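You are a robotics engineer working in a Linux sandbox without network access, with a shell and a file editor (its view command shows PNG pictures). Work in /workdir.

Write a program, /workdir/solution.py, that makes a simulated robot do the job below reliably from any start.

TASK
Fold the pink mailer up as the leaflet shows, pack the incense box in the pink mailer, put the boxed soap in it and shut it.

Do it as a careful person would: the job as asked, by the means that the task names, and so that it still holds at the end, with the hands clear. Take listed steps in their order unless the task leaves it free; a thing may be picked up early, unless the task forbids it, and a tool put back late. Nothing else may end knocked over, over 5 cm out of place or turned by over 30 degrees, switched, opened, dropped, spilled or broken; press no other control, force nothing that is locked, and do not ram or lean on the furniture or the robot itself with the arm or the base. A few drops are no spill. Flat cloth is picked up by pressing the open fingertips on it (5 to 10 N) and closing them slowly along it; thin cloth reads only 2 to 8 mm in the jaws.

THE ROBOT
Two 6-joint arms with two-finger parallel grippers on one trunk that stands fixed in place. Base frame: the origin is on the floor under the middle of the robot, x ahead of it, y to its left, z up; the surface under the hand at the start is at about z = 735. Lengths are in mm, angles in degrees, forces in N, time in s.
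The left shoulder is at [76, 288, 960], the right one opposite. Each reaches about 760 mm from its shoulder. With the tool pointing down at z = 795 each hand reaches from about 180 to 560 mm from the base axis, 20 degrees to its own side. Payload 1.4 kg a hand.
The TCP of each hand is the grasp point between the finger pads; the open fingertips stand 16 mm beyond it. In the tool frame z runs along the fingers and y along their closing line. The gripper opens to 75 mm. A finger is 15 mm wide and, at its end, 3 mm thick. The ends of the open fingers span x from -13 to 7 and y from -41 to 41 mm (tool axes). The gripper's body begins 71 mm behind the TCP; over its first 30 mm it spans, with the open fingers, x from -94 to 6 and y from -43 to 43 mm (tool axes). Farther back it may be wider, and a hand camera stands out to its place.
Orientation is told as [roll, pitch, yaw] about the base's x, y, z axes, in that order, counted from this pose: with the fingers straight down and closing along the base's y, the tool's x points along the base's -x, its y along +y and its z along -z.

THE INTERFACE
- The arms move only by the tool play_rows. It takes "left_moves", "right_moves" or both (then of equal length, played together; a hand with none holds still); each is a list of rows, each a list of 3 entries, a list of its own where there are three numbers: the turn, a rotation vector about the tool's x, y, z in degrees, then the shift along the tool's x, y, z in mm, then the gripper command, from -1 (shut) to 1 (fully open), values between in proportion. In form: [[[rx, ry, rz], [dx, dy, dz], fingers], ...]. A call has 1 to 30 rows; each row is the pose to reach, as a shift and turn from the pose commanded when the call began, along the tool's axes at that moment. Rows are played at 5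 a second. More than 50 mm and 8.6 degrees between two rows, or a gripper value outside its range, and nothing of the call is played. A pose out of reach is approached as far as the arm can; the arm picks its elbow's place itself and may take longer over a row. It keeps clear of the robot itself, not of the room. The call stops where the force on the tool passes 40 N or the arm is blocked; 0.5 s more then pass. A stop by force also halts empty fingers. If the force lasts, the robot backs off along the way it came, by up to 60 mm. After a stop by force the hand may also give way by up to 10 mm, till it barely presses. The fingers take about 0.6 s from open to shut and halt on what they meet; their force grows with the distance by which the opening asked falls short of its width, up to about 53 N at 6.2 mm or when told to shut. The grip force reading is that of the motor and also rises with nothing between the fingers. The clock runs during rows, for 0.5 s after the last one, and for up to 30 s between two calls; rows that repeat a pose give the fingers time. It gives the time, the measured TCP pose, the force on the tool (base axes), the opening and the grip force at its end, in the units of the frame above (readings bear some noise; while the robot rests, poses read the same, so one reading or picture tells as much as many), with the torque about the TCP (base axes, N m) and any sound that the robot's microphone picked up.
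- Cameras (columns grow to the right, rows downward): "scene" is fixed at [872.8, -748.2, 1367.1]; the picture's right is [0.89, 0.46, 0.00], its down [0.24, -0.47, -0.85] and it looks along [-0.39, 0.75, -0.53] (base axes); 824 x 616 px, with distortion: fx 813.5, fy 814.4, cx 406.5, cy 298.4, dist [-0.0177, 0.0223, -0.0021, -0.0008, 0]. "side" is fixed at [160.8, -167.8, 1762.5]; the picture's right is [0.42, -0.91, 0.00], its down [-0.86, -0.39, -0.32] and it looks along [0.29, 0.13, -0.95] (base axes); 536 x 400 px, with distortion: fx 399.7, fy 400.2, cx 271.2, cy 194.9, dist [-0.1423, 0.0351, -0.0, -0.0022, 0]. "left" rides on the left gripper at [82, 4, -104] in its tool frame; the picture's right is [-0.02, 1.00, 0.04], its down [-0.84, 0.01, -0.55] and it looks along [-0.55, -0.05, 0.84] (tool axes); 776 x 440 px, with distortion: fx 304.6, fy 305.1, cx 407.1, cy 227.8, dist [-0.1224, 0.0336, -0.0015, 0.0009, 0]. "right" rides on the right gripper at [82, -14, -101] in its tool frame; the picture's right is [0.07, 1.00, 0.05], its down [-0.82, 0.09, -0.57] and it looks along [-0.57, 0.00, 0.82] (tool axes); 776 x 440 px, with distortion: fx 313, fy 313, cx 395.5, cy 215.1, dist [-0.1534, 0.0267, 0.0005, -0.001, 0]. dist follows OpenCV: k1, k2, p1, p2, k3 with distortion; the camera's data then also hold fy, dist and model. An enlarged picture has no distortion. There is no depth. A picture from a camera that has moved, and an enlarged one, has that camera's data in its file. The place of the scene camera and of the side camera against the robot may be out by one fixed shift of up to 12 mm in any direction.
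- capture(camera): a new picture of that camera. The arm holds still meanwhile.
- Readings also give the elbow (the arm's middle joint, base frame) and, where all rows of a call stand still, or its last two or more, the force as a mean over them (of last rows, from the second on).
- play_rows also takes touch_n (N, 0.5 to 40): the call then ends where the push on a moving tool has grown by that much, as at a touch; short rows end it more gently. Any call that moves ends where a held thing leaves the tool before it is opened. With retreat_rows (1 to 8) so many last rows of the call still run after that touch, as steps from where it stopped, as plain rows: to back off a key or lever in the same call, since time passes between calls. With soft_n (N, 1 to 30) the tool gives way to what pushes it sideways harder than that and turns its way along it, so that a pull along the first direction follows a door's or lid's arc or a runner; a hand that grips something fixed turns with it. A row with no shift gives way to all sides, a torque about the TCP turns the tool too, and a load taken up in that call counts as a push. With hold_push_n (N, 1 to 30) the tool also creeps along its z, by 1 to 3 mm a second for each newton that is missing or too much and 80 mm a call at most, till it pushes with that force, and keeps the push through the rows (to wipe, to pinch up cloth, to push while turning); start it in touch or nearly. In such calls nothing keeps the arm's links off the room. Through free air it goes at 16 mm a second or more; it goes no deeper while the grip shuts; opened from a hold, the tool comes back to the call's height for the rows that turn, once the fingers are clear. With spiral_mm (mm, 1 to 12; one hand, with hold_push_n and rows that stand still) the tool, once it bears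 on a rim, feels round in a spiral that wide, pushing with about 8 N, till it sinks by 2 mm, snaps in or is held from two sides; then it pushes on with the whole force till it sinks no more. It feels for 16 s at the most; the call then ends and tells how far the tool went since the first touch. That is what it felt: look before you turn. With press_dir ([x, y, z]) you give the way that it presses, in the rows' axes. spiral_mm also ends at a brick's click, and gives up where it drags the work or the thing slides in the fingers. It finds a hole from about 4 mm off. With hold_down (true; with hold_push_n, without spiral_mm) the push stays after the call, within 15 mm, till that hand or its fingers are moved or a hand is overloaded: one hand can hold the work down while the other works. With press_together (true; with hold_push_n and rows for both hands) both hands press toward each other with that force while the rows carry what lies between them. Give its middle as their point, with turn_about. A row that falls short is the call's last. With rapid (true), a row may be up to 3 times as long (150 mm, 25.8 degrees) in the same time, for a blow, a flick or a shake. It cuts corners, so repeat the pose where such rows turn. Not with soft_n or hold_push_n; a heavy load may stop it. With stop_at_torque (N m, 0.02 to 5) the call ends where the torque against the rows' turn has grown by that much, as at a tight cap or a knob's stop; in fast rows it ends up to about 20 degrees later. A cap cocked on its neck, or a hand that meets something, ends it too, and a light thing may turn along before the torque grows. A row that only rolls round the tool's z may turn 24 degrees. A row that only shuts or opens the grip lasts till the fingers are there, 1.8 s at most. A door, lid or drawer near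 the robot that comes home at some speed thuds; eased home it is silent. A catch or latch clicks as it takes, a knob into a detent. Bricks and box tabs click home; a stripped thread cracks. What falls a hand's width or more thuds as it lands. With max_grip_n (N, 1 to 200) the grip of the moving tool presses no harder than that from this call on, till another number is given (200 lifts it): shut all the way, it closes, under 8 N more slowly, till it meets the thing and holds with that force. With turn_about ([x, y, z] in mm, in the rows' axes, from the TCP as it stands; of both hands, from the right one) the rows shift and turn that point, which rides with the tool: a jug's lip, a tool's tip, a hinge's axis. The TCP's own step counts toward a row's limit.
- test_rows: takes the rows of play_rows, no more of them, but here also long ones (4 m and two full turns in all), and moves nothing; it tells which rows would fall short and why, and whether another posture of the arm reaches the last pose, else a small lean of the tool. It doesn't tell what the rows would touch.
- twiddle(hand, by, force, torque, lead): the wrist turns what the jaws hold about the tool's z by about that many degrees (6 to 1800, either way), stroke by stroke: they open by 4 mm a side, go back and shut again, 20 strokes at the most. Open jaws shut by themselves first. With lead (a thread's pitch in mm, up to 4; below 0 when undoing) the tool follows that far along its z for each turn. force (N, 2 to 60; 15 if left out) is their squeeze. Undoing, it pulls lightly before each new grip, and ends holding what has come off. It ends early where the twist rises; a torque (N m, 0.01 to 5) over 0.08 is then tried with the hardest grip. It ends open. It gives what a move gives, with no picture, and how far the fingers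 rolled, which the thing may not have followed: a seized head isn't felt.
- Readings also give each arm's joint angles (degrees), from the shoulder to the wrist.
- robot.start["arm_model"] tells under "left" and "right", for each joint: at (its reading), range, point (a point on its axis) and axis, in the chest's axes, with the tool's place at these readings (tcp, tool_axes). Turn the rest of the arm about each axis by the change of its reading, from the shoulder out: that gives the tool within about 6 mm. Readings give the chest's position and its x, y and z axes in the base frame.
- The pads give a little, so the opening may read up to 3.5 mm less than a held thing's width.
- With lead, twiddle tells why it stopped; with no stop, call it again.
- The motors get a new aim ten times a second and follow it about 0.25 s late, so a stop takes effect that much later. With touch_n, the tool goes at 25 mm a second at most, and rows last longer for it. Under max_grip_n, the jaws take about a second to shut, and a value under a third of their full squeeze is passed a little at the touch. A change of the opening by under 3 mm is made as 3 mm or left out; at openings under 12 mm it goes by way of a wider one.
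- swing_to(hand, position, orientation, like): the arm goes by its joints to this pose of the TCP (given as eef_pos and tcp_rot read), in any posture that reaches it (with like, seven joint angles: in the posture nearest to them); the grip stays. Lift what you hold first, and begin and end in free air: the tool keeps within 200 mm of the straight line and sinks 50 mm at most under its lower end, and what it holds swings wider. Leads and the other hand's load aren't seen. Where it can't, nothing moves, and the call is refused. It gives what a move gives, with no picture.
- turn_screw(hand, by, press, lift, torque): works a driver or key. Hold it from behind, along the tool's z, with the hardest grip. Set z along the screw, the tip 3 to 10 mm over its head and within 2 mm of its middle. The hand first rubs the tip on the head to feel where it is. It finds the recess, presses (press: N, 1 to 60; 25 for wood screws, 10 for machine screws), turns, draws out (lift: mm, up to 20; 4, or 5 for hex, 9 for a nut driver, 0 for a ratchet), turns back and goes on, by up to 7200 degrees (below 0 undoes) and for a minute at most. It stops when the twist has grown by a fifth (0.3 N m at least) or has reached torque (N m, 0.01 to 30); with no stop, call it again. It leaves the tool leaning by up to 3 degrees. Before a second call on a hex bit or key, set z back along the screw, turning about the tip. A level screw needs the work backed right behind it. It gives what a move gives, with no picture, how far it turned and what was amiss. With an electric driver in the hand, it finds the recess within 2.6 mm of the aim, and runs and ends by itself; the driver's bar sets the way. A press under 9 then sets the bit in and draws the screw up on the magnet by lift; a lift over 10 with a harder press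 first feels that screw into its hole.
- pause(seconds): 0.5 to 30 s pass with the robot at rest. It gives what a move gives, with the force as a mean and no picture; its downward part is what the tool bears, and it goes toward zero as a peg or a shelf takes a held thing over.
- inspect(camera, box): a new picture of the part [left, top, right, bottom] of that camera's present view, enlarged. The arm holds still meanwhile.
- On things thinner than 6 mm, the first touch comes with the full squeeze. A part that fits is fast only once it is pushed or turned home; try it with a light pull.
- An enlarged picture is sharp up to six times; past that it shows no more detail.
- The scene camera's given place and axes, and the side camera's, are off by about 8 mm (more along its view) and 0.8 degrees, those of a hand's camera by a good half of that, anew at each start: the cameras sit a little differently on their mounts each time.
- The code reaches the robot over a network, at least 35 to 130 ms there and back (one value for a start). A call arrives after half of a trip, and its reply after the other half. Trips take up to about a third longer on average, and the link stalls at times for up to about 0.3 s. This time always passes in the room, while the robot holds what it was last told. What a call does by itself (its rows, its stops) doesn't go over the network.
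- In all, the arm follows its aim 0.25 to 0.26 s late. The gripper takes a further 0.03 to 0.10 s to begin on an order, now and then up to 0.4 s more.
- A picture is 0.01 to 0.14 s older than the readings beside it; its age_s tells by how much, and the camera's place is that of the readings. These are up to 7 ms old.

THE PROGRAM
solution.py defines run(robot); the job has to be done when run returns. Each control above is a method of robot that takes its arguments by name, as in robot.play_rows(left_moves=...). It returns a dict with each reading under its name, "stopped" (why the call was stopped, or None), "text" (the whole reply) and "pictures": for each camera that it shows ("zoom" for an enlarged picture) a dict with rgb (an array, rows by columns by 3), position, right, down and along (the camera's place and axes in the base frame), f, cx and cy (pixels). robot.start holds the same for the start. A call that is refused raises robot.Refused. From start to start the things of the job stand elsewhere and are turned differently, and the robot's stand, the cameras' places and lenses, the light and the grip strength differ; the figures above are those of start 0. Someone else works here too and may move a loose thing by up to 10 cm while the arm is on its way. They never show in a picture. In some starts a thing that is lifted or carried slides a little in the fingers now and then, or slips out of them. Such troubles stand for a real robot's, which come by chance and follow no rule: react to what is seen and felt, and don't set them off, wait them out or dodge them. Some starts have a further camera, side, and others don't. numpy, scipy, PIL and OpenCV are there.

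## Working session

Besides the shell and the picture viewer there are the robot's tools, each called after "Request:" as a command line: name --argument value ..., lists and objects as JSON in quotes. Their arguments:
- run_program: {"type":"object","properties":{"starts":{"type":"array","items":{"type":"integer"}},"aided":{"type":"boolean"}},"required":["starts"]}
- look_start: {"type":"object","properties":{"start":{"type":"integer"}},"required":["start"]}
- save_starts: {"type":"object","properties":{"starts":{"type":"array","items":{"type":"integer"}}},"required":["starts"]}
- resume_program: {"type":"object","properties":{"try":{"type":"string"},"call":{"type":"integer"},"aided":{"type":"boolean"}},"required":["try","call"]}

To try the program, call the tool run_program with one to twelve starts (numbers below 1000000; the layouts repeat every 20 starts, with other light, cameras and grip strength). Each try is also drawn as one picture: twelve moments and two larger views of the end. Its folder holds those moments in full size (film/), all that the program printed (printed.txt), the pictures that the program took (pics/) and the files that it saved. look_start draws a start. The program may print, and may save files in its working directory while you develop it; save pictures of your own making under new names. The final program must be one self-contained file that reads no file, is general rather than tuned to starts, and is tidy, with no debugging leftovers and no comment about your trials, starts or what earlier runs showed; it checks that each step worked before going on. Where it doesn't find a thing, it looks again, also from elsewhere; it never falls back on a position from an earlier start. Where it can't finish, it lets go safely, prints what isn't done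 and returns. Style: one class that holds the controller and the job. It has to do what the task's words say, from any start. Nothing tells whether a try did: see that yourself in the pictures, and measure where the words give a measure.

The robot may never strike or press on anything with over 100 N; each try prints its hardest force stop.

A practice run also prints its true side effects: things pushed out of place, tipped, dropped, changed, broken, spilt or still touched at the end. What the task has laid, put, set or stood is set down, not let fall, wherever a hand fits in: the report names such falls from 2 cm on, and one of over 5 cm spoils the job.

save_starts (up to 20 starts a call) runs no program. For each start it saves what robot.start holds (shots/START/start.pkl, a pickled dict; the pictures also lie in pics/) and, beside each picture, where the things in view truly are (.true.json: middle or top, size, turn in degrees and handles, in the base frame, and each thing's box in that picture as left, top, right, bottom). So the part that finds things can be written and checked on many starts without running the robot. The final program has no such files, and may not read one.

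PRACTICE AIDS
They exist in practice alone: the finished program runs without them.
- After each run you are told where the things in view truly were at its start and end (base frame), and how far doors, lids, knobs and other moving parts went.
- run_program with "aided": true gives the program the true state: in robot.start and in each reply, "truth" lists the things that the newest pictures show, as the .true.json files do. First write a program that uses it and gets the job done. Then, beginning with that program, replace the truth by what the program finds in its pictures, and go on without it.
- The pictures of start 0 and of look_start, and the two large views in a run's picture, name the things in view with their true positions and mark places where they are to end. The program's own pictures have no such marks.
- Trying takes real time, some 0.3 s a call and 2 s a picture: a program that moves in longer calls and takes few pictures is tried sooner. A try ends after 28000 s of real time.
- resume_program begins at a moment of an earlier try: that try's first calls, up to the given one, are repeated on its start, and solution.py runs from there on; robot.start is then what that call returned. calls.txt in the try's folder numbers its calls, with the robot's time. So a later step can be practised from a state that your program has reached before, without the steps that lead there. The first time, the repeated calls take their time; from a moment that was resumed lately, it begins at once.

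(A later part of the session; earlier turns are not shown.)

```bash
cd /workdir && ls . dev && cat dev/e.py
```

```text
.:
dev
pics
runs
shots
solution.py
start0

dev:
base0.py
build.py
cal0.py
cal1.py
cal2.py
cam.py
dry.py
e.py
fit0.py
harness.py
lib.py
p1_geom.py
p2_vision.py
p3_ctrl.py
p4_job.py
shapes.py
show.py
def experiment(s):
    s.loosen('right','back',9,(104,48),(0,1)); s.mark('b1')
    s.loosen('right','front',17,(30,-51),(0,-1))
    s.need('front wall',18); s.mark('f1')
    s.raise_front(); s.tell('front'); s.need('front wall',60); s.mark('front')
    s.go('right',s.at('right',(150,-20,130),60)); s.look('right',front=20,back=20,floor=15); s.hold('left',40,-27,0,(22,-12)); s.folds['floor']=0; s.look('right',front=20,back=20); s.mark('held')
    s.raise_back(s.folds['back']-5,68); s.tell('b2'); s.need('back wall',28); s.mark('b2')
    s.hold("left", 150, -15, 0, (35, 0))
    s.raise_back(26,144); s.snap('back'); s.need('back wall',60); s.mark('back')
    s.fold_ear('right','back'); s.fold_ear('right','front'); s.snap('ears',('scene','right')); s.mark('ears')
```

```bash
cd /workdir && cat dev/p1_geom.py dev/p3_ctrl.py
```

```text
"""Folds the pink mailer, packs the incense box and the soap, and shuts the lid.

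Lengths are in mm, angles in degrees. The table frame is the base frame, levelled, with z = 0
on the table top. The mailer's frame has its origin under the middle of its floor, u to its
right and v towards the lid. A hand's pose is a 4 x 4 matrix at the ends of its fingers.
"""
from types import SimpleNamespace

import cv2
import numpy as np
from scipy.ndimage import gaussian_filter1d
from scipy.spatial.transform import Rotation

HANDS = ("left", "right")
SIDE = {"left": -1, "right": 1}
OTHER = {"left": "right", "right": "left"}


# ---------------------------------------------------------------- rigid motions

def turn(vector):
    """The rotation matrix of a rotation vector."""
    return cv2.Rodrigues(np.radians(np.asarray(vector, float)))[0]


def turn_vector(matrix):
    return Rotation.from_matrix(matrix[:3, :3]).as_rotvec(degrees=True)


def frame(position=(0, 0, 0), axes=np.eye(3)):
    pose = np.eye(4)
    pose[:3, :3], pose[:3, 3] = axes, position
    return pose


def about(point, vector):
    """The motion that turns by a rotation vector about a point."""
    axes = turn(vector)
    return frame(point - axes @ point, axes)


def on_table(x, y, yaw):
    return frame((x, y, 0), turn((0, 0, yaw)))


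def heading(pose):
    return np.degrees(np.arctan2(pose[1, 0], pose[0, 0]))


def inverse(pose):
    return frame(-pose[:3, 3] @ pose[:3, :3], pose[:3, :3].T)


def carry(pose, points):
    return np.asarray(points, float) @ pose[:3, :3].T + pose[:3, 3]


def difference(goal, pose):
    """The shift and the turn that lead from pose to goal."""
    return np.r_[goal[:3, 3] - pose[:3, 3], turn_vector(goal[:3, :3] @ pose[:3, :3].T)]


def nudged(pose, step):
    return frame(pose[:3, 3] + step[:3], turn(step[3:]) @ pose[:3, :3])


def sin(angle):
    return np.sin(np.radians(angle))


def cos(angle):
    return np.cos(np.radians(angle))


def wrapped(angle, period=360):
    return (angle + period / 2) % period - period / 2


def solve(residuals, start, spread, scale, rounds=3, centre=None):
    """Robust Gauss-Newton fit, with a prior of the given spread round centre."""
    x = np.array(start, float)
    centre = x.copy() if centre is None else centre
    prior = np.asarray(spread, float) ** -2.0
    for _ in range(rounds):
        r = residuals(x)
        slope = np.array([(residuals(x + 0.01 * e) - r) / 0.01 for e in np.eye(len(x))]).T
        step = np.zeros(len(x))
        for width in (4, 2, 1, 1):
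            weighted = slope.T / (1 + ((r + slope @ step) / (scale * width)) ** 2)
            step = -np.linalg.solve(weighted @ slope + np.diag(prior),
                                    weighted @ r + prior * (x - centre))
        x += step
    return x


# ---------------------------------------------------------------- the arms

JOINTS = [0, 1, 3, 4, 5, 6]
DOWN = np.diag([-1.0, 1.0, -1.0])
FINGER_END = frame((0, 0, 14.5))
OPENING = 75.0
FRICTION_LAG = np.array([0.19, 0.35, 0.25, 0.25, 0.25, 0.23])
STIFFNESS = np.radians([80.0, 80.0, 80.0, 10.0, 10.0, 10.0])
GIVE = np.array([0.1, 0.08, 0.05, 0.3, 0.3, 0.3])


def chain(model, angles):
    """The TCP's pose in the chest's frame, with each joint's axis and a point on it."""
    axes, shift = np.eye(3), np.zeros(3)
    directions, points = np.empty((6, 3)), np.empty((6, 3))
    for j in range(6):
        directions[j], points[j] = axes @ model.axis[j], axes @ model.point[j] + shift
        axes = axes @ turn(model.axis[j] * (angles[j] - model.at[j]))
        shift = points[j] - axes @ model.point[j]
    return frame(shift, axes) @ model.tool, directions, points


def jacobian(point, directions, points):
    """Shift of a point and turn of the tool for each degree of each joint."""
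    return np.r_[np.radians(np.cross(directions, point - points)).T, directions.T]


def weight_torques(tool, directions, points):
    """A rough figure of the torque (N m) that the arm's own weight puts on each joint."""
    centres = np.array([points[0], (points[1] + points[2]) / 2, (points[2] + points[3]) / 2,
                        points[4], points[5], carry(tool, (-44, 0, -90))])
    weights = 9.81e-3 * np.array([0, 1.3, 1.0, 0.45, 0.35, 0.7])[:, None]
    moment = (np.cumsum((weights * centres)[::-1], 0) - np.cumsum(weights[::-1], 0) * points[::-1])[::-1]
    return directions[:, 1] * moment[:, 0] - directions[:, 0] * moment[:, 1]


# ---------------------------------------------------------------- the mailer

CARD = 3.0
YIELD = 20.0
BLANK_EDGES = [
    [(12, -121.7), (90, -121.7)],
    [(92, -120), (120, -118), (145.3, -104.3), (145.3, -66)],
    [(147, -60.7), (156, -60.7)],
    [(158, -56.8), (224.5, -53.5), (224.5, -43)],
    [(224.5, -19), (224.5, 19)],
    [(224.5, 43), (224.5, 53.5), (158, 56.8)],
    [(156, 60.7), (147, 60.7)],
    [(145.3, 66), (145.3, 104.3), (120, 118), (92, 120)],
    [(90, 125.6), (100, 130), (113, 140.7), (126, 156), (136.1, 173), (136.1, 211), (83, 229.8)],
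    [(77.6, 238), (77.6, 271), (75, 281), (67, 290), (56, 292.7), (0, 292.7)],
]
SLOT_EDGES = [[(84.9, v), (84.9, v + 24.5), (89.3, v + 24.5), (89.3, v), (84.9, v)] for v in (-43.5, 19)]


def along(lines, gap):
    """Points along lines that run anticlockwise round the card, with outward normals."""
    points, normals = [], []
    for line in lines:
        for a, b in zip(np.array(line[:-1], float), np.array(line[1:], float)):
            length = np.linalg.norm(b - a)
            count = max(1, int(length / gap))
            for t in (np.arange(count) + 0.5) / count:
                points.append([*(a + t * (b - a)), CARD])
                normals.append([(b[1] - a[1]) / length, (a[0] - b[0]) / length, 0])
    return np.array(points), np.array(normals)


def edge_points(lines, gap=3.0):
    """Like along(), for the right half's edges and their mirror images."""
    return [np.r_[half, half * (-1, 1, 1)] for half in along(lines, gap)]


def panel_table():
    """For each panel: its parent, a point and the axis of its crease, and its outline when flat."""
    def both(half):
        return half + [(-u, v) for u, v in half[::-1]]

    panels = {"floor": (None, (0, 59), (-1, 0), both([(93.3, -59), (93.3, 59)])),
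              "front": ("floor", (0, -59), (-1, 0), both([(90, -121.7), (90, -59)])),
              "back": ("floor", (0, 59), (1, 0), both([(90, 59), (90, 122)])),
              "lid": ("back", (0, 122), (1, 0), both([(82.3, 122), (82.3, 236.8)])),
              "tuck": ("lid", (0, 236.8), (1, 0), both([(77.6, 236.8), (77.6, 271), (75, 281), (67, 290), (56, 292.7)]))}
    ear = [(90, 61.5), (145.3, 61.5), (145.3, 104.3), (120, 118), (90, 120)]
    wing = [(82.3, 124), (90, 125.6), (100, 130), (113, 140.7), (126, 156), (136.1, 173), (136.1, 211), (82.3, 230)]
    for hand, s in SIDE.items():
        for name, parent, outline in [
                ("front ear", "front", [(u, -v) for u, v in ear[::-1]]), ("back ear", "back", ear), ("wing", "lid", wing),
                ("outer", "floor", [(93.3, -60.7), (156.2, -60.7), (156.2, 60.7), (93.3, 60.7)]),
                ("top", hand + " outer", [(156.2, -57), (163, -57), (163, 57), (156.2, 57)]),
                ("inner", hand + " top", [(163, -56.6), (224.5, -53.5), (224.5, 53.5), (163, 56.6)])]:
            panels[f"{hand} {name}"] = (parent, (s * outline[0][0], 0), (0, -s), [(s * u, v) for u, v in outline[::s]])
    return {name: SimpleNamespace(parent=parent, point=np.array([*point, CARD / 2]), axis=np.array([*axis, 0.0]),
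                                  outline=np.c_[outline, np.full(len(outline), CARD / 2)],
                                  rim=along([outline + outline[:1]], 3.0))
            for name, (parent, point, axis, outline) in panels.items()}


PANELS = panel_table()


def sided(hand, name):
    return name if name in PANELS else f"{hand} {name}"


def panel_pose(name, folds):
    """The motion that takes a panel from the flat blank to its place at these fold angles."""
    panel = PANELS[name]
    own = about(panel.point, panel.axis * folds.get(name, 0))
    return own if panel.parent is None else panel_pose(panel.parent, folds) @ own


# ---------------------------------------------------------------- the job

def hand_pose(position, yaw=0.0, lean=(0.0, 0.0)):
    """Fingers down at a position, the gripper's nose towards yaw, its body leaning by (x, y)."""
    forward, aside, _ = np.array([*lean, 0]) @ turn((0, 0, yaw))
    return frame(position, turn((0, 0, yaw)) @ turn((-aside, 0, 0)) @ turn((0, forward, 0)) @ DOWN)


def stop(pose, opening=None, push=(0, 0, 0), offset=0.0):
    """A point of a hand's way: pose, opening, and the force to press with, offset along the jaws."""
    return SimpleNamespace(pose=pose, opening=opening, push=np.array(push, float), offset=offset)


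class Interrupted(Exception):
    """A move ended early."""


class Packer:
    """Controls the two arms and does the job."""

    def __init__(self, robot):
        self.robot = robot
        self.reading = robot.start
        self.chest = frame(robot.start["chest position"])
        self.levelling = np.array([0.0, -0.75, 0.0])
        self.arms = {hand: self.new_arm(hand) for hand in HANDS}
        self.fixed = {name: frame((0, 0, -735)) @ told_pose(picture)
                      for name, picture in robot.start["pictures"].items() if name not in HANDS}
        self.lenses = dict(robot.start["pictures"])
        self.mailer, self.folds = None, {}
        for hand in HANDS:
            self.adopt_reading(hand)

    # ------------------------------------------------------------ where the arms are

    def new_arm(self, hand):
        told = self.reading["arm_model"][hand]
        model = SimpleNamespace(tool=frame(told["tcp"], Rotation.from_matrix(np.transpose(told["tool_axes"])).as_matrix()),
                                **{key: np.array(told[key], float)[JOINTS] for key in ("at", "range", "point", "axis")})
        camera = inverse(self.read_tcp(hand) @ FINGER_END) @ told_pose(self.reading["pictures"][hand])
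        return SimpleNamespace(model=model, camera=camera, offsets=np.zeros(6), give=GIVE, trim=np.zeros(6),
                               way=np.zeros(6), opening=OPENING, push=np.zeros(3))

    def read_tcp(self, hand):
        axes = Rotation.from_euler("xyz", self.reading[hand + "_tcp_rot"], degrees=True).as_matrix()
        return frame(self.reading[hand + "_eef_pos"], axes @ DOWN)

    def read_angles(self, hand):
        """The joints' angles, sharpened by the finer position reading, less the first joint's play."""
        arm = self.arms[hand]
        angles = np.array(self.reading[hand + "_joint angles"])[JOINTS]
        tool, directions, points = chain(arm.model, angles)
        miss = difference(inverse(self.chest) @ self.read_tcp(hand), tool)[:3]
        angles += np.linalg.lstsq(jacobian(tool[:3, 3], directions, points)[:3], miss, rcond=None)[0]
        angles[0] -= 0.13 * arm.way[0]
        return angles

    def true_chain(self, hand, angles):
        """The hand's true pose in the table frame at these angles, and its Jacobian."""
        arm = self.arms[hand]
        sag = arm.give * weight_torques(*chain(arm.model, angles))
        tool, directions, points = chain(arm.model, angles + arm.offsets + sag)
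        level = (frame((0, 0, self.levelling[2] - 735)) @ about(np.array([400, 0, 735]), [*self.levelling[:2], 0])
                 @ self.chest)
        pose = level @ tool @ FINGER_END
        return pose, jacobian(pose[:3, 3], directions @ level[:3, :3].T, carry(level, points))

    def where(self, hand):
        return self.true_chain(hand, self.read_angles(hand))[0]

    def angles_for(self, hand, pose, angles):
        """Joint angles for a pose; at a joint's end the hand's turn gives way before its place."""
        low, high = self.arms[hand].model.range.T + [[2, 2, 16, 3, 3, 2], [-2, -2, -2, -3, -3, -2]]
        weights = np.array([1, 1, 1, 0.4, 0.4, 0.4])
        angles = np.clip(angles, low, high)
        for _ in range(25):
            reached, slope = self.true_chain(hand, angles)
            miss, free = difference(pose, reached) * weights, np.ones(6)
            for _ in range(3):
                usable = slope * weights[:, None] * free
                step = np.linalg.solve(usable.T @ usable + 1e-3 * np.eye(6), usable.T @ miss)
                free[((angles <= low) & (step < 0)) | ((angles >= high) & (step > 0))] = 0
            angles = np.clip(angles + step / max(1, np.abs(step).max() / 10), low, high)
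            if np.abs(step).max() < 0.05:
                break
        return angles, slope

    def adopt_reading(self, hand):
        """Takes the hand's present pose for its command, as the robot does after a stop."""
        arm = self.arms[hand]
        arm.command, arm.angles, arm.goal = self.read_tcp(hand), self.read_angles(hand), self.where(hand)
        arm.push = np.zeros(3)

    # ------------------------------------------------------------ moving

    def command_for(self, hand, point):
        """The TCP command that brings the soft, sticky arm to a point of its way."""
        arm = self.arms[hand]
        angles, slope = self.angles_for(hand, point.pose, arm.angles)
        arm.way = np.clip(arm.way + (angles - arm.angles) / 0.1, -1, 1)
        arm.angles, arm.goal, arm.opening, arm.push = angles, point.pose, point.opening, point.push
        torque = np.cross(point.offset * point.pose[:3, 1], point.push)
        strain = (np.degrees(point.push @ slope[:3]) + torque @ slope[3:]) / 1000 / STIFFNESS
        lag = FRICTION_LAG + [0.13, 0, 0, 0, 0, 0]
        arm.aim = np.clip(angles + arm.trim + lag * arm.way + strain, *(arm.model.range.T + [[0.5], [-0.5]]))
        return self.chest @ chain(arm.model, arm.aim)[0]

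    def move(self, speed=30.0, grip=None, **ways):
        """Takes the hands through their stops together, at most speed mm a row; grip limits the squeeze."""
        ways = {hand: way if isinstance(way, list) else [way] for hand, way in ways.items()}
        commands = {hand: [] for hand in ways}
        for k in range(max(map(len, ways.values()))):
            legs = {}
            for hand, way in ways.items():
                arm, end = self.arms[hand], way[min(k, len(way) - 1)]
                legs[hand] = (stop(arm.goal, arm.opening, arm.push), end, difference(end.pose, arm.goal))
            count = 1 + int(max(max(np.linalg.norm(step[:3]) / speed, np.linalg.norm(step[3:]) / min(7, speed),
                                    (np.linalg.norm(end.push) - np.linalg.norm(begin.push)) / 3)
                                for begin, end, step in legs.values()))
            for hand, (begin, end, step) in legs.items():
                opening = begin.opening if end.opening is None else end.opening
                for t in np.arange(1, count + 1) / count:
                    point = stop(nudged(begin.pose, t * step), begin.opening + t * (opening - begin.opening),
                                 begin.push + t * (end.push - begin.push), end.offset)
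                    commands[hand].append((self.command_for(hand, point), point.opening))
        self.play(commands, {"max_grip_n": grip} if grip else {})

    def play(self, commands, options):
        """Plays TCP commands as rows."""
        queue, last = [], {hand: self.arms[hand].command for hand in commands}
        for entries in zip(*commands.values()):
            steps = {hand: difference(pose, last[hand]) for hand, (pose, _) in zip(commands, entries)}
            count = 1 + int(max(max(np.linalg.norm(s[:3]) / 48, np.linalg.norm(s[3:]) / 8) for s in steps.values()))
            for t in np.arange(1, count + 1) / count:
                queue.append({hand: (nudged(last[hand], t * steps[hand]), opening)
                              for hand, (_, opening) in zip(commands, entries)})
            last = {hand: pose for hand, (pose, _) in queue[-1].items()}
        for first in range(0, len(queue), 20):
            rows = {hand + "_moves": [] for hand in commands}
            for hand in commands:
                back = inverse(self.arms[hand].command)
                for entry in queue[first:first + 20]:
                    self.arms[hand].command, opening = entry[hand]
                    step = back @ self.arms[hand].command
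                    rows[hand + "_moves"].append([turn_vector(step).tolist(), step[:3, 3].tolist(),
                                                  float(np.clip(2 * opening / OPENING - 1, -1, 1))])
            self.reading = self.robot.play_rows(**rows, **options)
            if self.reading["stopped"] or any("out of reach" in key for key in self.reading):
                for hand in commands:
                    self.adopt_reading(hand)
                    self.anchor(hand)
                raise Interrupted

    def go(self, hand, way, speed=30.0, grip=None):
        self.move(speed, grip, **{hand: way})

    def width(self, hand):
        return self.reading[hand + "_grip_width"]

    def settle(self, *hands, within=0.6, rounds=4):
        """Trims the commands of hands that are in free air till they stand at their goals."""
        for _ in range(rounds):
            ways = {}
            for hand in hands:
                arm = self.arms[hand]
                if np.linalg.norm(difference(arm.goal, self.where(hand))[:3]) > within:
                    short = np.clip(arm.angles - self.read_angles(hand), -2.5, 2.5)
                    short[np.abs(short) < 0.04] = 0
                    arm.trim = np.clip(arm.trim + 0.9 * short, -4, 4)
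                    arm.way = np.where(short, np.sign(short), arm.way)
                    ways[hand] = [stop(arm.goal)] * 2
            if not ways:
                break
            self.move(**ways)

    def parking(self, hand):
        return hand_pose((300, -SIDE[hand] * 330, 200))

    def anchor(self, hand):
        """Gives the present command anew as an absolute pose, so that it is known exactly."""
        command = self.arms[hand].command
        angles = Rotation.from_matrix(command[:3, :3] @ DOWN).as_euler("xyz", degrees=True)
        self.reading = self.robot.swing_to(hand=hand, position=command[:3, 3].tolist(), orientation=angles.tolist())

    def park(self, *hands):
        self.move(45, **{hand: stop(self.parking(hand)) for hand in hands})

    # ------------------------------------------------------------ calibration on the flat blank

    def capture(self, camera):
        return self.robot.capture(camera=camera)["pictures"][camera]

    def camera_pose(self, camera):
        return self.where(camera) @ self.arms[camera].camera if camera in HANDS else self.fixed[camera]

    def zoom(self, camera, points):
        """An enlarged picture of some points from a fixed camera, and the turn of its view."""
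        lens = self.lenses[camera]
        size = np.array(lens["rgb"].shape[1::-1])
        pixels = project(lens, self.fixed[camera], points)
        half = size * np.clip(np.max(np.ptp(pixels, axis=0) / size), 0.17, 0.98) / 2
        middle = np.clip((pixels.min(0) + pixels.max(0)) / 2, half, size - half)
        box = [int(v) for v in np.r_[middle - half, middle + half]]
        picture = self.robot.inspect(camera=camera, box=box)["pictures"]["zoom"]
        return picture, self.fixed[camera] @ inverse(told_pose(lens)) @ told_pose(picture)

    def find_blank(self):
        """The flat blank's rough place, from every camera that shows it."""
        found = []
        for camera, picture in self.lenses.items():
            pose = self.camera_pose(camera)
            score, place = search_blank(picture, pose)
            found.append((score, place))
        self.mailer = max(found, key=lambda f: f[0])[1]

    def blank_view(self, hand):
        """The hand camera's pose in the blank's frame, with the joint angles and the picture."""
        picture, camera = self.capture(hand), self.camera_pose(hand)
        seen, agreeing = fit_flat_blank(picture, inverse(self.mailer) @ camera)
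        if agreeing < 200:
            seen, agreeing = max((seen, agreeing), fit_flat_blank(picture, inverse(search_blank(picture, camera)[1]) @ camera),
                                 key=lambda fit: fit[1])
        return SimpleNamespace(hand=hand, angles=self.read_angles(hand), camera=seen, good=agreeing > 130, picture=picture,
                               agreeing=agreeing)

    def calibrate(self):
        """Finds the joints' errors, the cameras' places and the table from views of the flat blank."""
        views, apexes = [], {}
        x, y = np.clip(self.mailer[:2, 3], (330, -50), (370, 50))
        for hand in HANDS:
            s = SIDE[hand]
            for dx, out, z, yaw, lean in [(-20, 70, 150, 0, (0, 0)), (20, 120, 70, -40, (-15, 0)),
                                          (-70, 20, 60, -10, (0, 30)), (40, -20, 70, 30, (-25, 20)),
                                          (0, 60, 60, 60, (5, 0)), (30, 150, 80, 100, (0, 25)),
                                          (-60, 90, 60, 50, (-25, 0))]:
                self.go(hand, stop(hand_pose((x + dx, y - s * out, z), s * yaw, (lean[0], -s * lean[1]))), 45)
                self.settle(hand, within=0, rounds=1)
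                views.append(self.blank_view(hand))
            self.go(hand, [stop(frame((0, 0, 80)) @ self.arms[hand].goal), stop(self.parking(hand))], 45)
            light = np.mean([view.picture["rgb"].sum(2) for view in views if view.hand == hand], 0).astype(np.float32)
            guesses = project(self.lenses[hand], FINGER_END @ self.arms[hand].camera, APEXES)
            apexes[hand] = [find_apex(light, guess) for guess in guesses]
        self.note("views", [view.agreeing for view in views], apexes)
        self.fit_arms([view for view in views if view.good], apexes)
        outline = carry(self.mailer, edge_points(BLANK_EDGES, 20)[0] * 1.2)
        for camera, pose in self.fixed.items():
            picture, view = self.zoom(camera, outline)
            seen, agreeing = fit_flat_blank(picture, inverse(search_blank(picture, view)[1]) @ view, (15, 8, 5, 3, 3))
            self.fixed[camera] = self.mailer @ seen @ inverse(view) @ pose
            self.note(camera, agreeing, difference(self.fixed[camera], pose))

    def fit_arms(self, views, apexes):
        cameras = {hand: self.arms[hand].camera for hand in HANDS}

        def misses(x):
            self.levelling, self.mailer = x[:3], on_table(*x[3:6])
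            result = []
            for hand, part in zip(HANDS, x[6:].reshape(2, 18)):
                arm = self.arms[hand]
                arm.offsets, arm.give, arm.camera = part[:6], part[6:12], nudged(cameras[hand], part[12:])
                pixels = project(self.lenses[hand], FINGER_END @ arm.camera, APEXES)
                result += [(pixel - apex) / 0.4 for pixel, apex in zip(pixels, apexes[hand]) if apex is not None]
            for view in views:
                seen = self.mailer @ view.camera @ inverse(self.arms[view.hand].camera)
                result.append(difference(seen, self.true_chain(view.hand, view.angles)[0]) / np.repeat([0.45, 0.12], 3))
            return np.concatenate(result)

        start = np.r_[self.levelling, self.mailer[:2, 3], heading(self.mailer), np.tile(np.r_[[0] * 6, GIVE, [0] * 6], 2)]
        spread = np.r_[0.3, 0.5, 10, 50, 50, 10,
                       np.tile(np.repeat([0.7, 2.0, 0.06, 0.25, 3.5, 0.5], 3), 2)]
        best = solve(misses, start, spread, 30.0, rounds=2)
        best = solve(misses, best, spread, 2.5, rounds=2, centre=start)
        self.note("calibration", np.sqrt(np.mean(misses(best) ** 2)), best.round(2).tolist())
```

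```bash
cd /workdir && cat dev/p4_job.py dev/harness.py
```

```text
    # ------------------------------------------------------------ stops on the mailer

    def at(self, hand, place, yaw=0.0, lean=(0, 0), opening=0.0, push=(0, 0, 0), finger=0):
        """A stop in the mailer's frame, given for the right hand and mirrored for the left.

        At yaw 0 the gripper's nose points to the lid. With finger, place is that of one finger's end.
        """
        s = SIDE[hand]
        pose = hand_pose(np.multiply(place, (s, 1, 1)), 90 + s * yaw, (s * lean[0], lean[1]))
        offset = s * finger * opening / 2
        return stop(self.mailer @ pose @ frame((0, -offset, 0)), opening,
                    self.mailer[:3, :3] @ np.multiply(push, (s, 1, 1)), offset)

    def on_panel(self, hand, name, folds, place, yaw=0.0, lean=(0, 0), opening=0.0, push=(0, 0, 0), finger=0):
        """Like at(), with place and push given on the flat blank and carried along by the folds."""
        pose = panel_pose(sided("right", name), {sided("right", crease): angle for crease, angle in folds.items()})
        return self.at(hand, carry(pose, place), yaw, lean, opening, pose[:3, :3] @ push, finger)

    def lag(self, hand):
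        """How far the hand stands from its goal, in the mailer's axes as at() takes them."""
        return (self.where(hand) - self.arms[hand].goal)[:3, 3] @ self.mailer[:3, :3] * (SIDE[hand], 1, 1)

    def rise(self, hand, height=110.0):
        """Lets go of any push and lifts the hand straight up to a height."""
        goal = self.arms[hand].goal
        self.go(hand, [stop(goal), stop(frame((0, 0, max(0, height - goal[2, 3]))) @ goal)], 25)

    def hold(self, hand, u, v, yaw=0.0, lean=(25, 0), force=24.0):
        """Presses the mailer down on the table."""
        def spot(z, push=0.0):
            return self.at(hand, (u, v, z), yaw, lean, 0, (0, 0, -push))

        self.rise(hand)
        self.go(hand, [spot(110), spot(12)])
        self.go(hand, [spot(CARD), spot(0, force)], 6)

    # ------------------------------------------------------------ folding

    def look(self, *cameras, **loose):
        """Updates the mailer's place, and the folds that are loose by so many degrees, from new pictures."""
        views = [new_view(self.capture(camera), self.camera_pose(camera)) for camera in cameras]
        state = dict(self.folds, x=self.mailer[0, 3], y=self.mailer[1, 3], yaw=heading(self.mailer))
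        state, agreeing = fit_mailer(views, state, dict(loose, x=10, y=10, yaw=5))
        self.note("look", agreeing, {k: round(float(state[k]), 1) for k in ("x", "y", "yaw", *loose)})
        self.mailer = on_table(*(state.pop(key) for key in ("x", "y", "yaw")))
        self.folds = state

    def fork(self, hand, name, heel, out, opening=OPENING):
        """Bends a panel up: one finger presses at heel, behind its crease, the other lifts its edge.

        out is the direction to the edge. A flat panel is held by the fingertip's very end, so its stroke is short.
        """
        yaw, inner = (0, 1) if out[0] else (90, out[1])
        force, grip, angle = (25, 15, 24) if self.folds.get(name, 0) < 3 else (19, 8.5, 41)

        def tip(z, lean, share=0.0, width=None):
            push = share * force * np.r_[np.multiply(out, -0.2 if width else 0), -1]
            point = self.at(hand, (*heel, z), yaw, np.multiply(out, -lean), width or opening, push, inner)
            point.opening -= 14 if width else 0
            return point

        self.go(hand, [tip(110, -4.5), tip(13, -4.5)])
        self.settle(hand, within=1.0)
        self.go(hand, [tip(4, -4.5), tip(1, -4.5, 1)], 4)
        self.go(hand, [tip(1, -4.5, 1, opening - 5)] * 5, 4, grip)
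        width = self.width(hand)
        self.tell("squeezed")
        self.go(hand, [tip(1, 0, 1, width), tip(1, 20, 1, width), tip(1, angle, cos(angle), width)], 3)
        self.tell("forked")
        self.robot.pause(seconds=3)
        self.go(hand, [tip(1, angle, 0.7)] * 3 + [tip(40, 22), tip(110, 0)])
        self.tell("let go")

    def loosen(self, hand, name, least, heel, out, opening=OPENING):
        """Forks a panel till it stays up by the least angle."""
        for _ in range(7):
            self.rise(hand)
            self.go(hand, self.at(hand, (*heel, 110), 0 if out[0] else 90, (0, 0), opening))
            self.look(hand, **{"floor": 15, "back": 15, name: 20})
            if self.folds[name] > least:
                return
            try:
                self.fork(hand, name, heel, out, opening)
            except Interrupted:
                self.go(hand, stop(self.arms[hand].goal, opening))

    def raise_front(self):
        def tip(v, z, lean, opening, force=0.0):
            return self.at("right", (25, v, z), 90, (28, lean), opening, (0, 0, -force), -1)

        self.go("right", tip(-53, 100, 0, 74))
        self.look("right", floor=10, front=20, back=20)
        self.go("right", tip(-53, 18, 0, 74))
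        self.settle("right", within=1.0)
        self.go("right", [tip(-53, 7, 0, 74), tip(-53, 4, 0, 74, 17)], 4)
        for w in (50, 30, 14):
            self.go("right", tip(-55, 4, 0, w, 17), 2.5, 20)
            self.tell("w%d" % w)
        self.go("right", [tip(-58, 4, 0, 0, 10)] * 3, 4, 12)
        self.tell("pinched")
        for a in (25, 45, 56):
            self.go("right", tip(-58 + a / 12, 4, a, 0, 8), 5)
            self.tell("a%d" % a)
        self.robot.pause(seconds=4)
        self.go("right", tip(-59, 10, -5, 0, 3), 6)
        self.tell("back")
        self.go("right", [tip(-44, 12, 0, 30)] * 2 + [tip(-44, 110, 0, 30)])
        self.folds["front"] = 80

    def raise_back(self, begin, end):
        def tip(angle, push=0.0, out=0.0):
            depth, gap = (np.interp(angle, (5, 30, 90, 140), span) for span in ((9, 18, 28, 35), (14, 18, 7, 5)))
            point = self.on_panel("right", "tuck", {"back": angle, "lid": 11 * push}, (77.6 - depth + out, 256, -gap),
                                  np.interp(angle, (60, 140), (20, 50)), (np.interp(angle, (60, 140), (55, 40)), np.interp(angle, (30, 100), (-8, 14))), 0,
                                  (-0.5 * push * (angle < 80), 0, push))
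            point.pose[2, 3] = max(point.pose[2, 3], 5)
            return point

        self.go("right", [self.at("right", (170, 130, 150), 20, (45, -10)), tip(begin + 8, out=70), tip(begin, out=30)])
        self.settle("right", within=2)
        self.go("right", tip(begin), 8)
        for a in np.linspace(begin, end, 7)[1:]:
            self.go("right", tip(a, min(1.1, (a - begin) / 20)), 10)
            self.tell("a%d" % a)
        self.robot.pause(seconds=4)
        self.go("right", [tip(a) for a in np.linspace(end, 0.45 * end, 6)[1:]], 15)
        self.folds["back"] = 0.54 * end
        self.go("right", tip(0.45 * end, out=110))

    def fold_ear(self, hand, wall):
        def tip(angle, push=0.0, gap=3.0):
            folds = {wall: np.interp(angle, (0, 30, 90, 140), (80, 90, 88, 76)), wall + " ear": angle}
            v, yaw, lean = (86, -90, np.interp(angle, (30, 100), (0, -17))) if wall == "back" else (-86, -80, 0)
            return self.on_panel(hand, wall + " ear", folds, (132, v, -gap), yaw, (38, lean), 0, (0, 0, push))

        def beside(point, out, up):
            return stop(frame(self.mailer[:3, :3] @ (SIDE[hand] * out, 0, up)) @ point.pose, 0)

        self.go(hand, [beside(tip(0, gap=22), 45, 70), beside(tip(0, gap=22), 25, 5), tip(0, gap=18)])
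        self.settle(hand, within=2)
        for a in (0, 30, 60, 90, 115, 145):
            self.go(hand, tip(a, 1.4), 7)
            self.tell("a%d" % a)
        self.robot.pause(seconds=4)
        self.go(hand, [tip(a) for a in (115, 90, 65)], 12)
        self.folds[f"{hand} {wall} ear"] = 82
        self.go(hand, beside(tip(65), 65, 70))
        self.tell("ear")

    def roll_side(self, hand):
        def tip(outer, top, inner, lean, push=0.0, out=0.0):
            slant = max(0, 99 - lean - outer - top - inner)
            return self.on_panel(hand, "inner", dict(outer=outer, top=top, inner=inner),
                                 (224.5 - 14 * cos(slant) + out, -12, -14 * sin(slant)), 0, (lean, -15), 0,
                                 (-1.2 * push * sin(slant), 0, push), 1)

        def straddle(down, outside):
            u, z = 86.5 - 47.5 * cos(down) - 1.5 * sin(down), 64.4 - 47.5 * sin(down) + 1.5 * cos(down)
            return self.at(hand, (u, -12, z), 0, (0, -15), outside - u, (-1.5 * sin(down), 0, -2.5 * cos(down)), 1)

        self.go(hand, [self.at(hand, (245, -12, 110), 0, (30, -15)), tip(0, 0, 16, 50, out=25)])
        self.settle(hand, within=1.5)
        self.go(hand, [tip(0, 0, 12, 50, out=18), tip(0, 0, 12, 50)], 5)
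        for way in [(12, 4, 16, 50, 1), (35, 8, 20, 50, 1.2), (60, 8, 20, 45, 1.2), (90, 10, 22, 40, 1.5), (91, 35, 25, 30, 2.5), (91, 55, 25, 10, 2.5)]:
            self.go(hand, tip(*way), 8)
            self.tell(str(way[:3]))
        self.snap("over", at=(70, 0, 50), r=90)
        self.mark("over" + hand)
        for down, outside in [(-8, 104), (15, 102), (35, 97), (55, 96), (72, 96), (90, 95)]:
            self.go(hand, straddle(down, outside), 6, 25)
            self.tell("d%d" % down)
        self.snap("rolled", at=(70, 0, 50), r=90)

    def look_at_blank(self, hand):
        view = self.blank_view(hand)
        pose = self.camera_pose(hand) @ inverse(view.camera)
        self.mailer = on_table(*pose[:2, 3], heading(pose))
        self.note("blank", view.agreeing, pose[:3, 3], turn_vector(pose))

    def square_blank(self, goal):
        for _ in range(7):
            swing = wrapped(heading(goal) - heading(self.mailer))
            if abs(swing) < 3 and np.linalg.norm((goal - self.mailer)[:2, 3]) < 10:
                return
            swing = np.clip(swing, -40, 40)
            x, y = self.mailer[:2, 3]

            def press(hand, t, z, force):
                centre = (1 - t) * np.array([x, y]) + t * goal[:2, 3]
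                spot = carry(on_table(*centre, (t - 0.5) * swing), (0, -SIDE[hand] * 100, z))
                return stop(hand_pose(spot, 0, (-5, -SIDE[hand] * 15)), 0, (0, 0, -force))

            self.move(**{hand: [press(hand, 0, 70, 0), press(hand, 0, 12, 0)] for hand in HANDS})
            self.settle(*HANDS, within=2)
            self.move(7, **{hand: [press(hand, 0, 0, 0)] + [press(hand, t, -1, 5) for t in np.linspace(0, 1, 5)]
                            + [press(hand, 1, 3, 0)] for hand in HANDS})
            self.move(**{hand: press(hand, 1, 110, 0) for hand in HANDS})
            self.look_at_blank("right")



import pickle, base64, zlib, time, traceback
np.set_printoptions(precision=1, suppress=True, linewidth=220)
SHORT = {'front wall':'F','back wall':'B','lid':'lid','tuck flap':'tuck'}
for _s in ('left','right'):
    for _a,_b in (('front ear','fe'),('back ear','be'),('outer wall','o'),('wall top','t'),('inner wall','i'),('lid wing','w')): SHORT[_s+' '+_a]=_s[0].upper()+_b
class Proxy:
    def __init__(s, robot, n=0):
        s._r=robot; s.n=n; s.last={}; s.start=robot.start; s.Refused=robot.Refused; s.truth={}; s.fresh=set(); s.log=open('log.txt','w'); s.eat(robot.start)
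    def eat(s,r):
        s.fresh=set()
        for t in r.get('truth',[]) or []: s.truth[t['name']]=t; s.fresh.add(t['name'])
    def __getattr__(s,name):
        f=getattr(s._r,name)
        def call(**kw):
            r=f(**kw); s.n+=1; s.eat(r)
            extra={k:v for k,v in r.items() if k not in('text','t','truth','pictures','taken','stops so far') and not k.startswith('stopped in') and not k.startswith(('left_','right_','chest','left joints allow','right joints allow')) and v is not None}
            if extra and name!='inspect': print('  !',s.n,name,str(extra)[:130],file=s.log,flush=True)
            return r
        return call
class Dev(Packer):
    snaps=True; nsnap=0
    def note(s,*a):
        print(*[round(float(v),2) if isinstance(v,(float,np.floating)) else v for v in a],file=s.robot.log,flush=True)
    def mark(s,name):
        d={k:v for k,v in s.__dict__.items() if k!='robot'}
        d['lenses']={k:dict(v,rgb=np.zeros_like(v['rgb'])) for k,v in s.lenses.items()}
        d['reading']={k:v for k,v in s.reading.items() if k!='pictures'}
        pickle.dump((s.robot.n,d,s.robot.truth),open(f'ck_{name}.pkl','wb')); s.note('== mark',name,'call',s.robot.n,'t',s.reading['t'])
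    def fixz(s):
        s.levelling[2]+=1.4; s.folds={}
        for k in s.fixed: s.fixed[k]=frame((0,0,1.4))@s.fixed[k]
        for a in s.arms.values(): a.goal=frame((0,0,1.4))@a.goal
    def need(s,name,low):
        if not hasattr(s,'dry'):
            s.capture('scene')
            if s.robot.truth['pink mailer '+name]['now']<low: s.snap('fail!'); raise RuntimeError(name)
    def true_mailer(s):
        m=s.robot.truth['pink mailer']; return on_table(m['centre'][0],m['centre'][1],m['yaw'])
    def tell(s,label=''):
        T=s.robot.truth; o=[]
        if 'pink mailer' in T:
            m=T['pink mailer']; x='%s y%d t%d'%([int(v) for v in m['centre']],m['yaw'],m['tilt'])+('' if 'pink mailer' in s.robot.fresh else '?')
            if x!=s.robot.last.get('m'): o.append(x); s.robot.last['m']=x
            for a,b in SHORT.items():
                n='pink mailer '+a
                if n in T and abs(T[n]['now']-(0 if label.endswith('!') else s.robot.last.get(b,0)))>=1:
                    o.append('%s:%.0f%s'%(b,T[n]['now'],'' if n in s.robot.fresh else '?')); s.robot.last[b]=T[n]['now']
        for h in HANDS:
            w=s.where(h)
            if (w[2,3]<185 or abs(w[1,3])<300) and np.abs(np.r_[w[:3,3],s.width(h)]-s.robot.last.get(h,0)).max()>1:
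                s.robot.last[h]=np.r_[w[:3,3],s.width(h)]
                B=inverse(s.mailer); f=lambda v,p=0:','.join('%.*f'%(p,x) for x in v)
                o.append('| %s %s e %s F %s w%.1f g%.0f'%(h[0].upper(),f(carry(B,w[:3,3]),1),f(B[:3,:3]@(w-s.arms[h].goal)[:3,3],1),f(B[:3,:3]@s.reading[h+'_force']),s.reading[h+'_grip_width'],s.reading[h+'_gripper_force']))
        s.note(label,*o)
    def snap(s,label,cams=('scene',),at=None,r=None):
        if s.snaps:
            pts=np.array([[u,v,z] for u in(-190,190) for v in(-110,170) for z in(0,150)]) if at is None else np.array(at)+r*np.r_[np.eye(3),-np.eye(3)]
            for c in cams:
                if c in HANDS: p=s.capture(c); pose=s.camera_pose(c)
                elif c in s.fixed: p,pose=s.zoom(c,carry(s.mailer,pts))
                else: continue
                s.nsnap+=1; n='s%03d_%s_%s'%(s.nsnap,label.replace(' ','_'),c)
                cv2.imwrite(n+'.png',p['rgb'][:,:,::-1])
                pickle.dump(dict(pic={k:v for k,v in p.items() if k!='rgb'},pose=pose,mailer=s.mailer,hands={h:(s.where(h),s.reading[h+'_grip_width']) for h in HANDS},truth={k:s.robot.truth[k] for k in s.robot.fresh}),open(n+'.pkl','wb'))
        s.tell(label)
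def run(robot):
    t0=time.time()
    if STATE:
        n,d,tr=pickle.loads(zlib.decompress(base64.b64decode(STATE)))
        s=Dev.__new__(Dev); s.__dict__.update(d); s.robot=Proxy(robot,n); s.robot.truth={**tr,**s.robot.truth}; s.nsnap=0
    else: s=Dev(Proxy(robot))
    try: experiment(s)
    except RuntimeError as e: s.note('FAILED',e)
    except Exception: s.note(traceback.format_exc()[-500:]); print('EXC')
    s.note('real time',int(time.time()-t0),'calls',s.robot.n)
```

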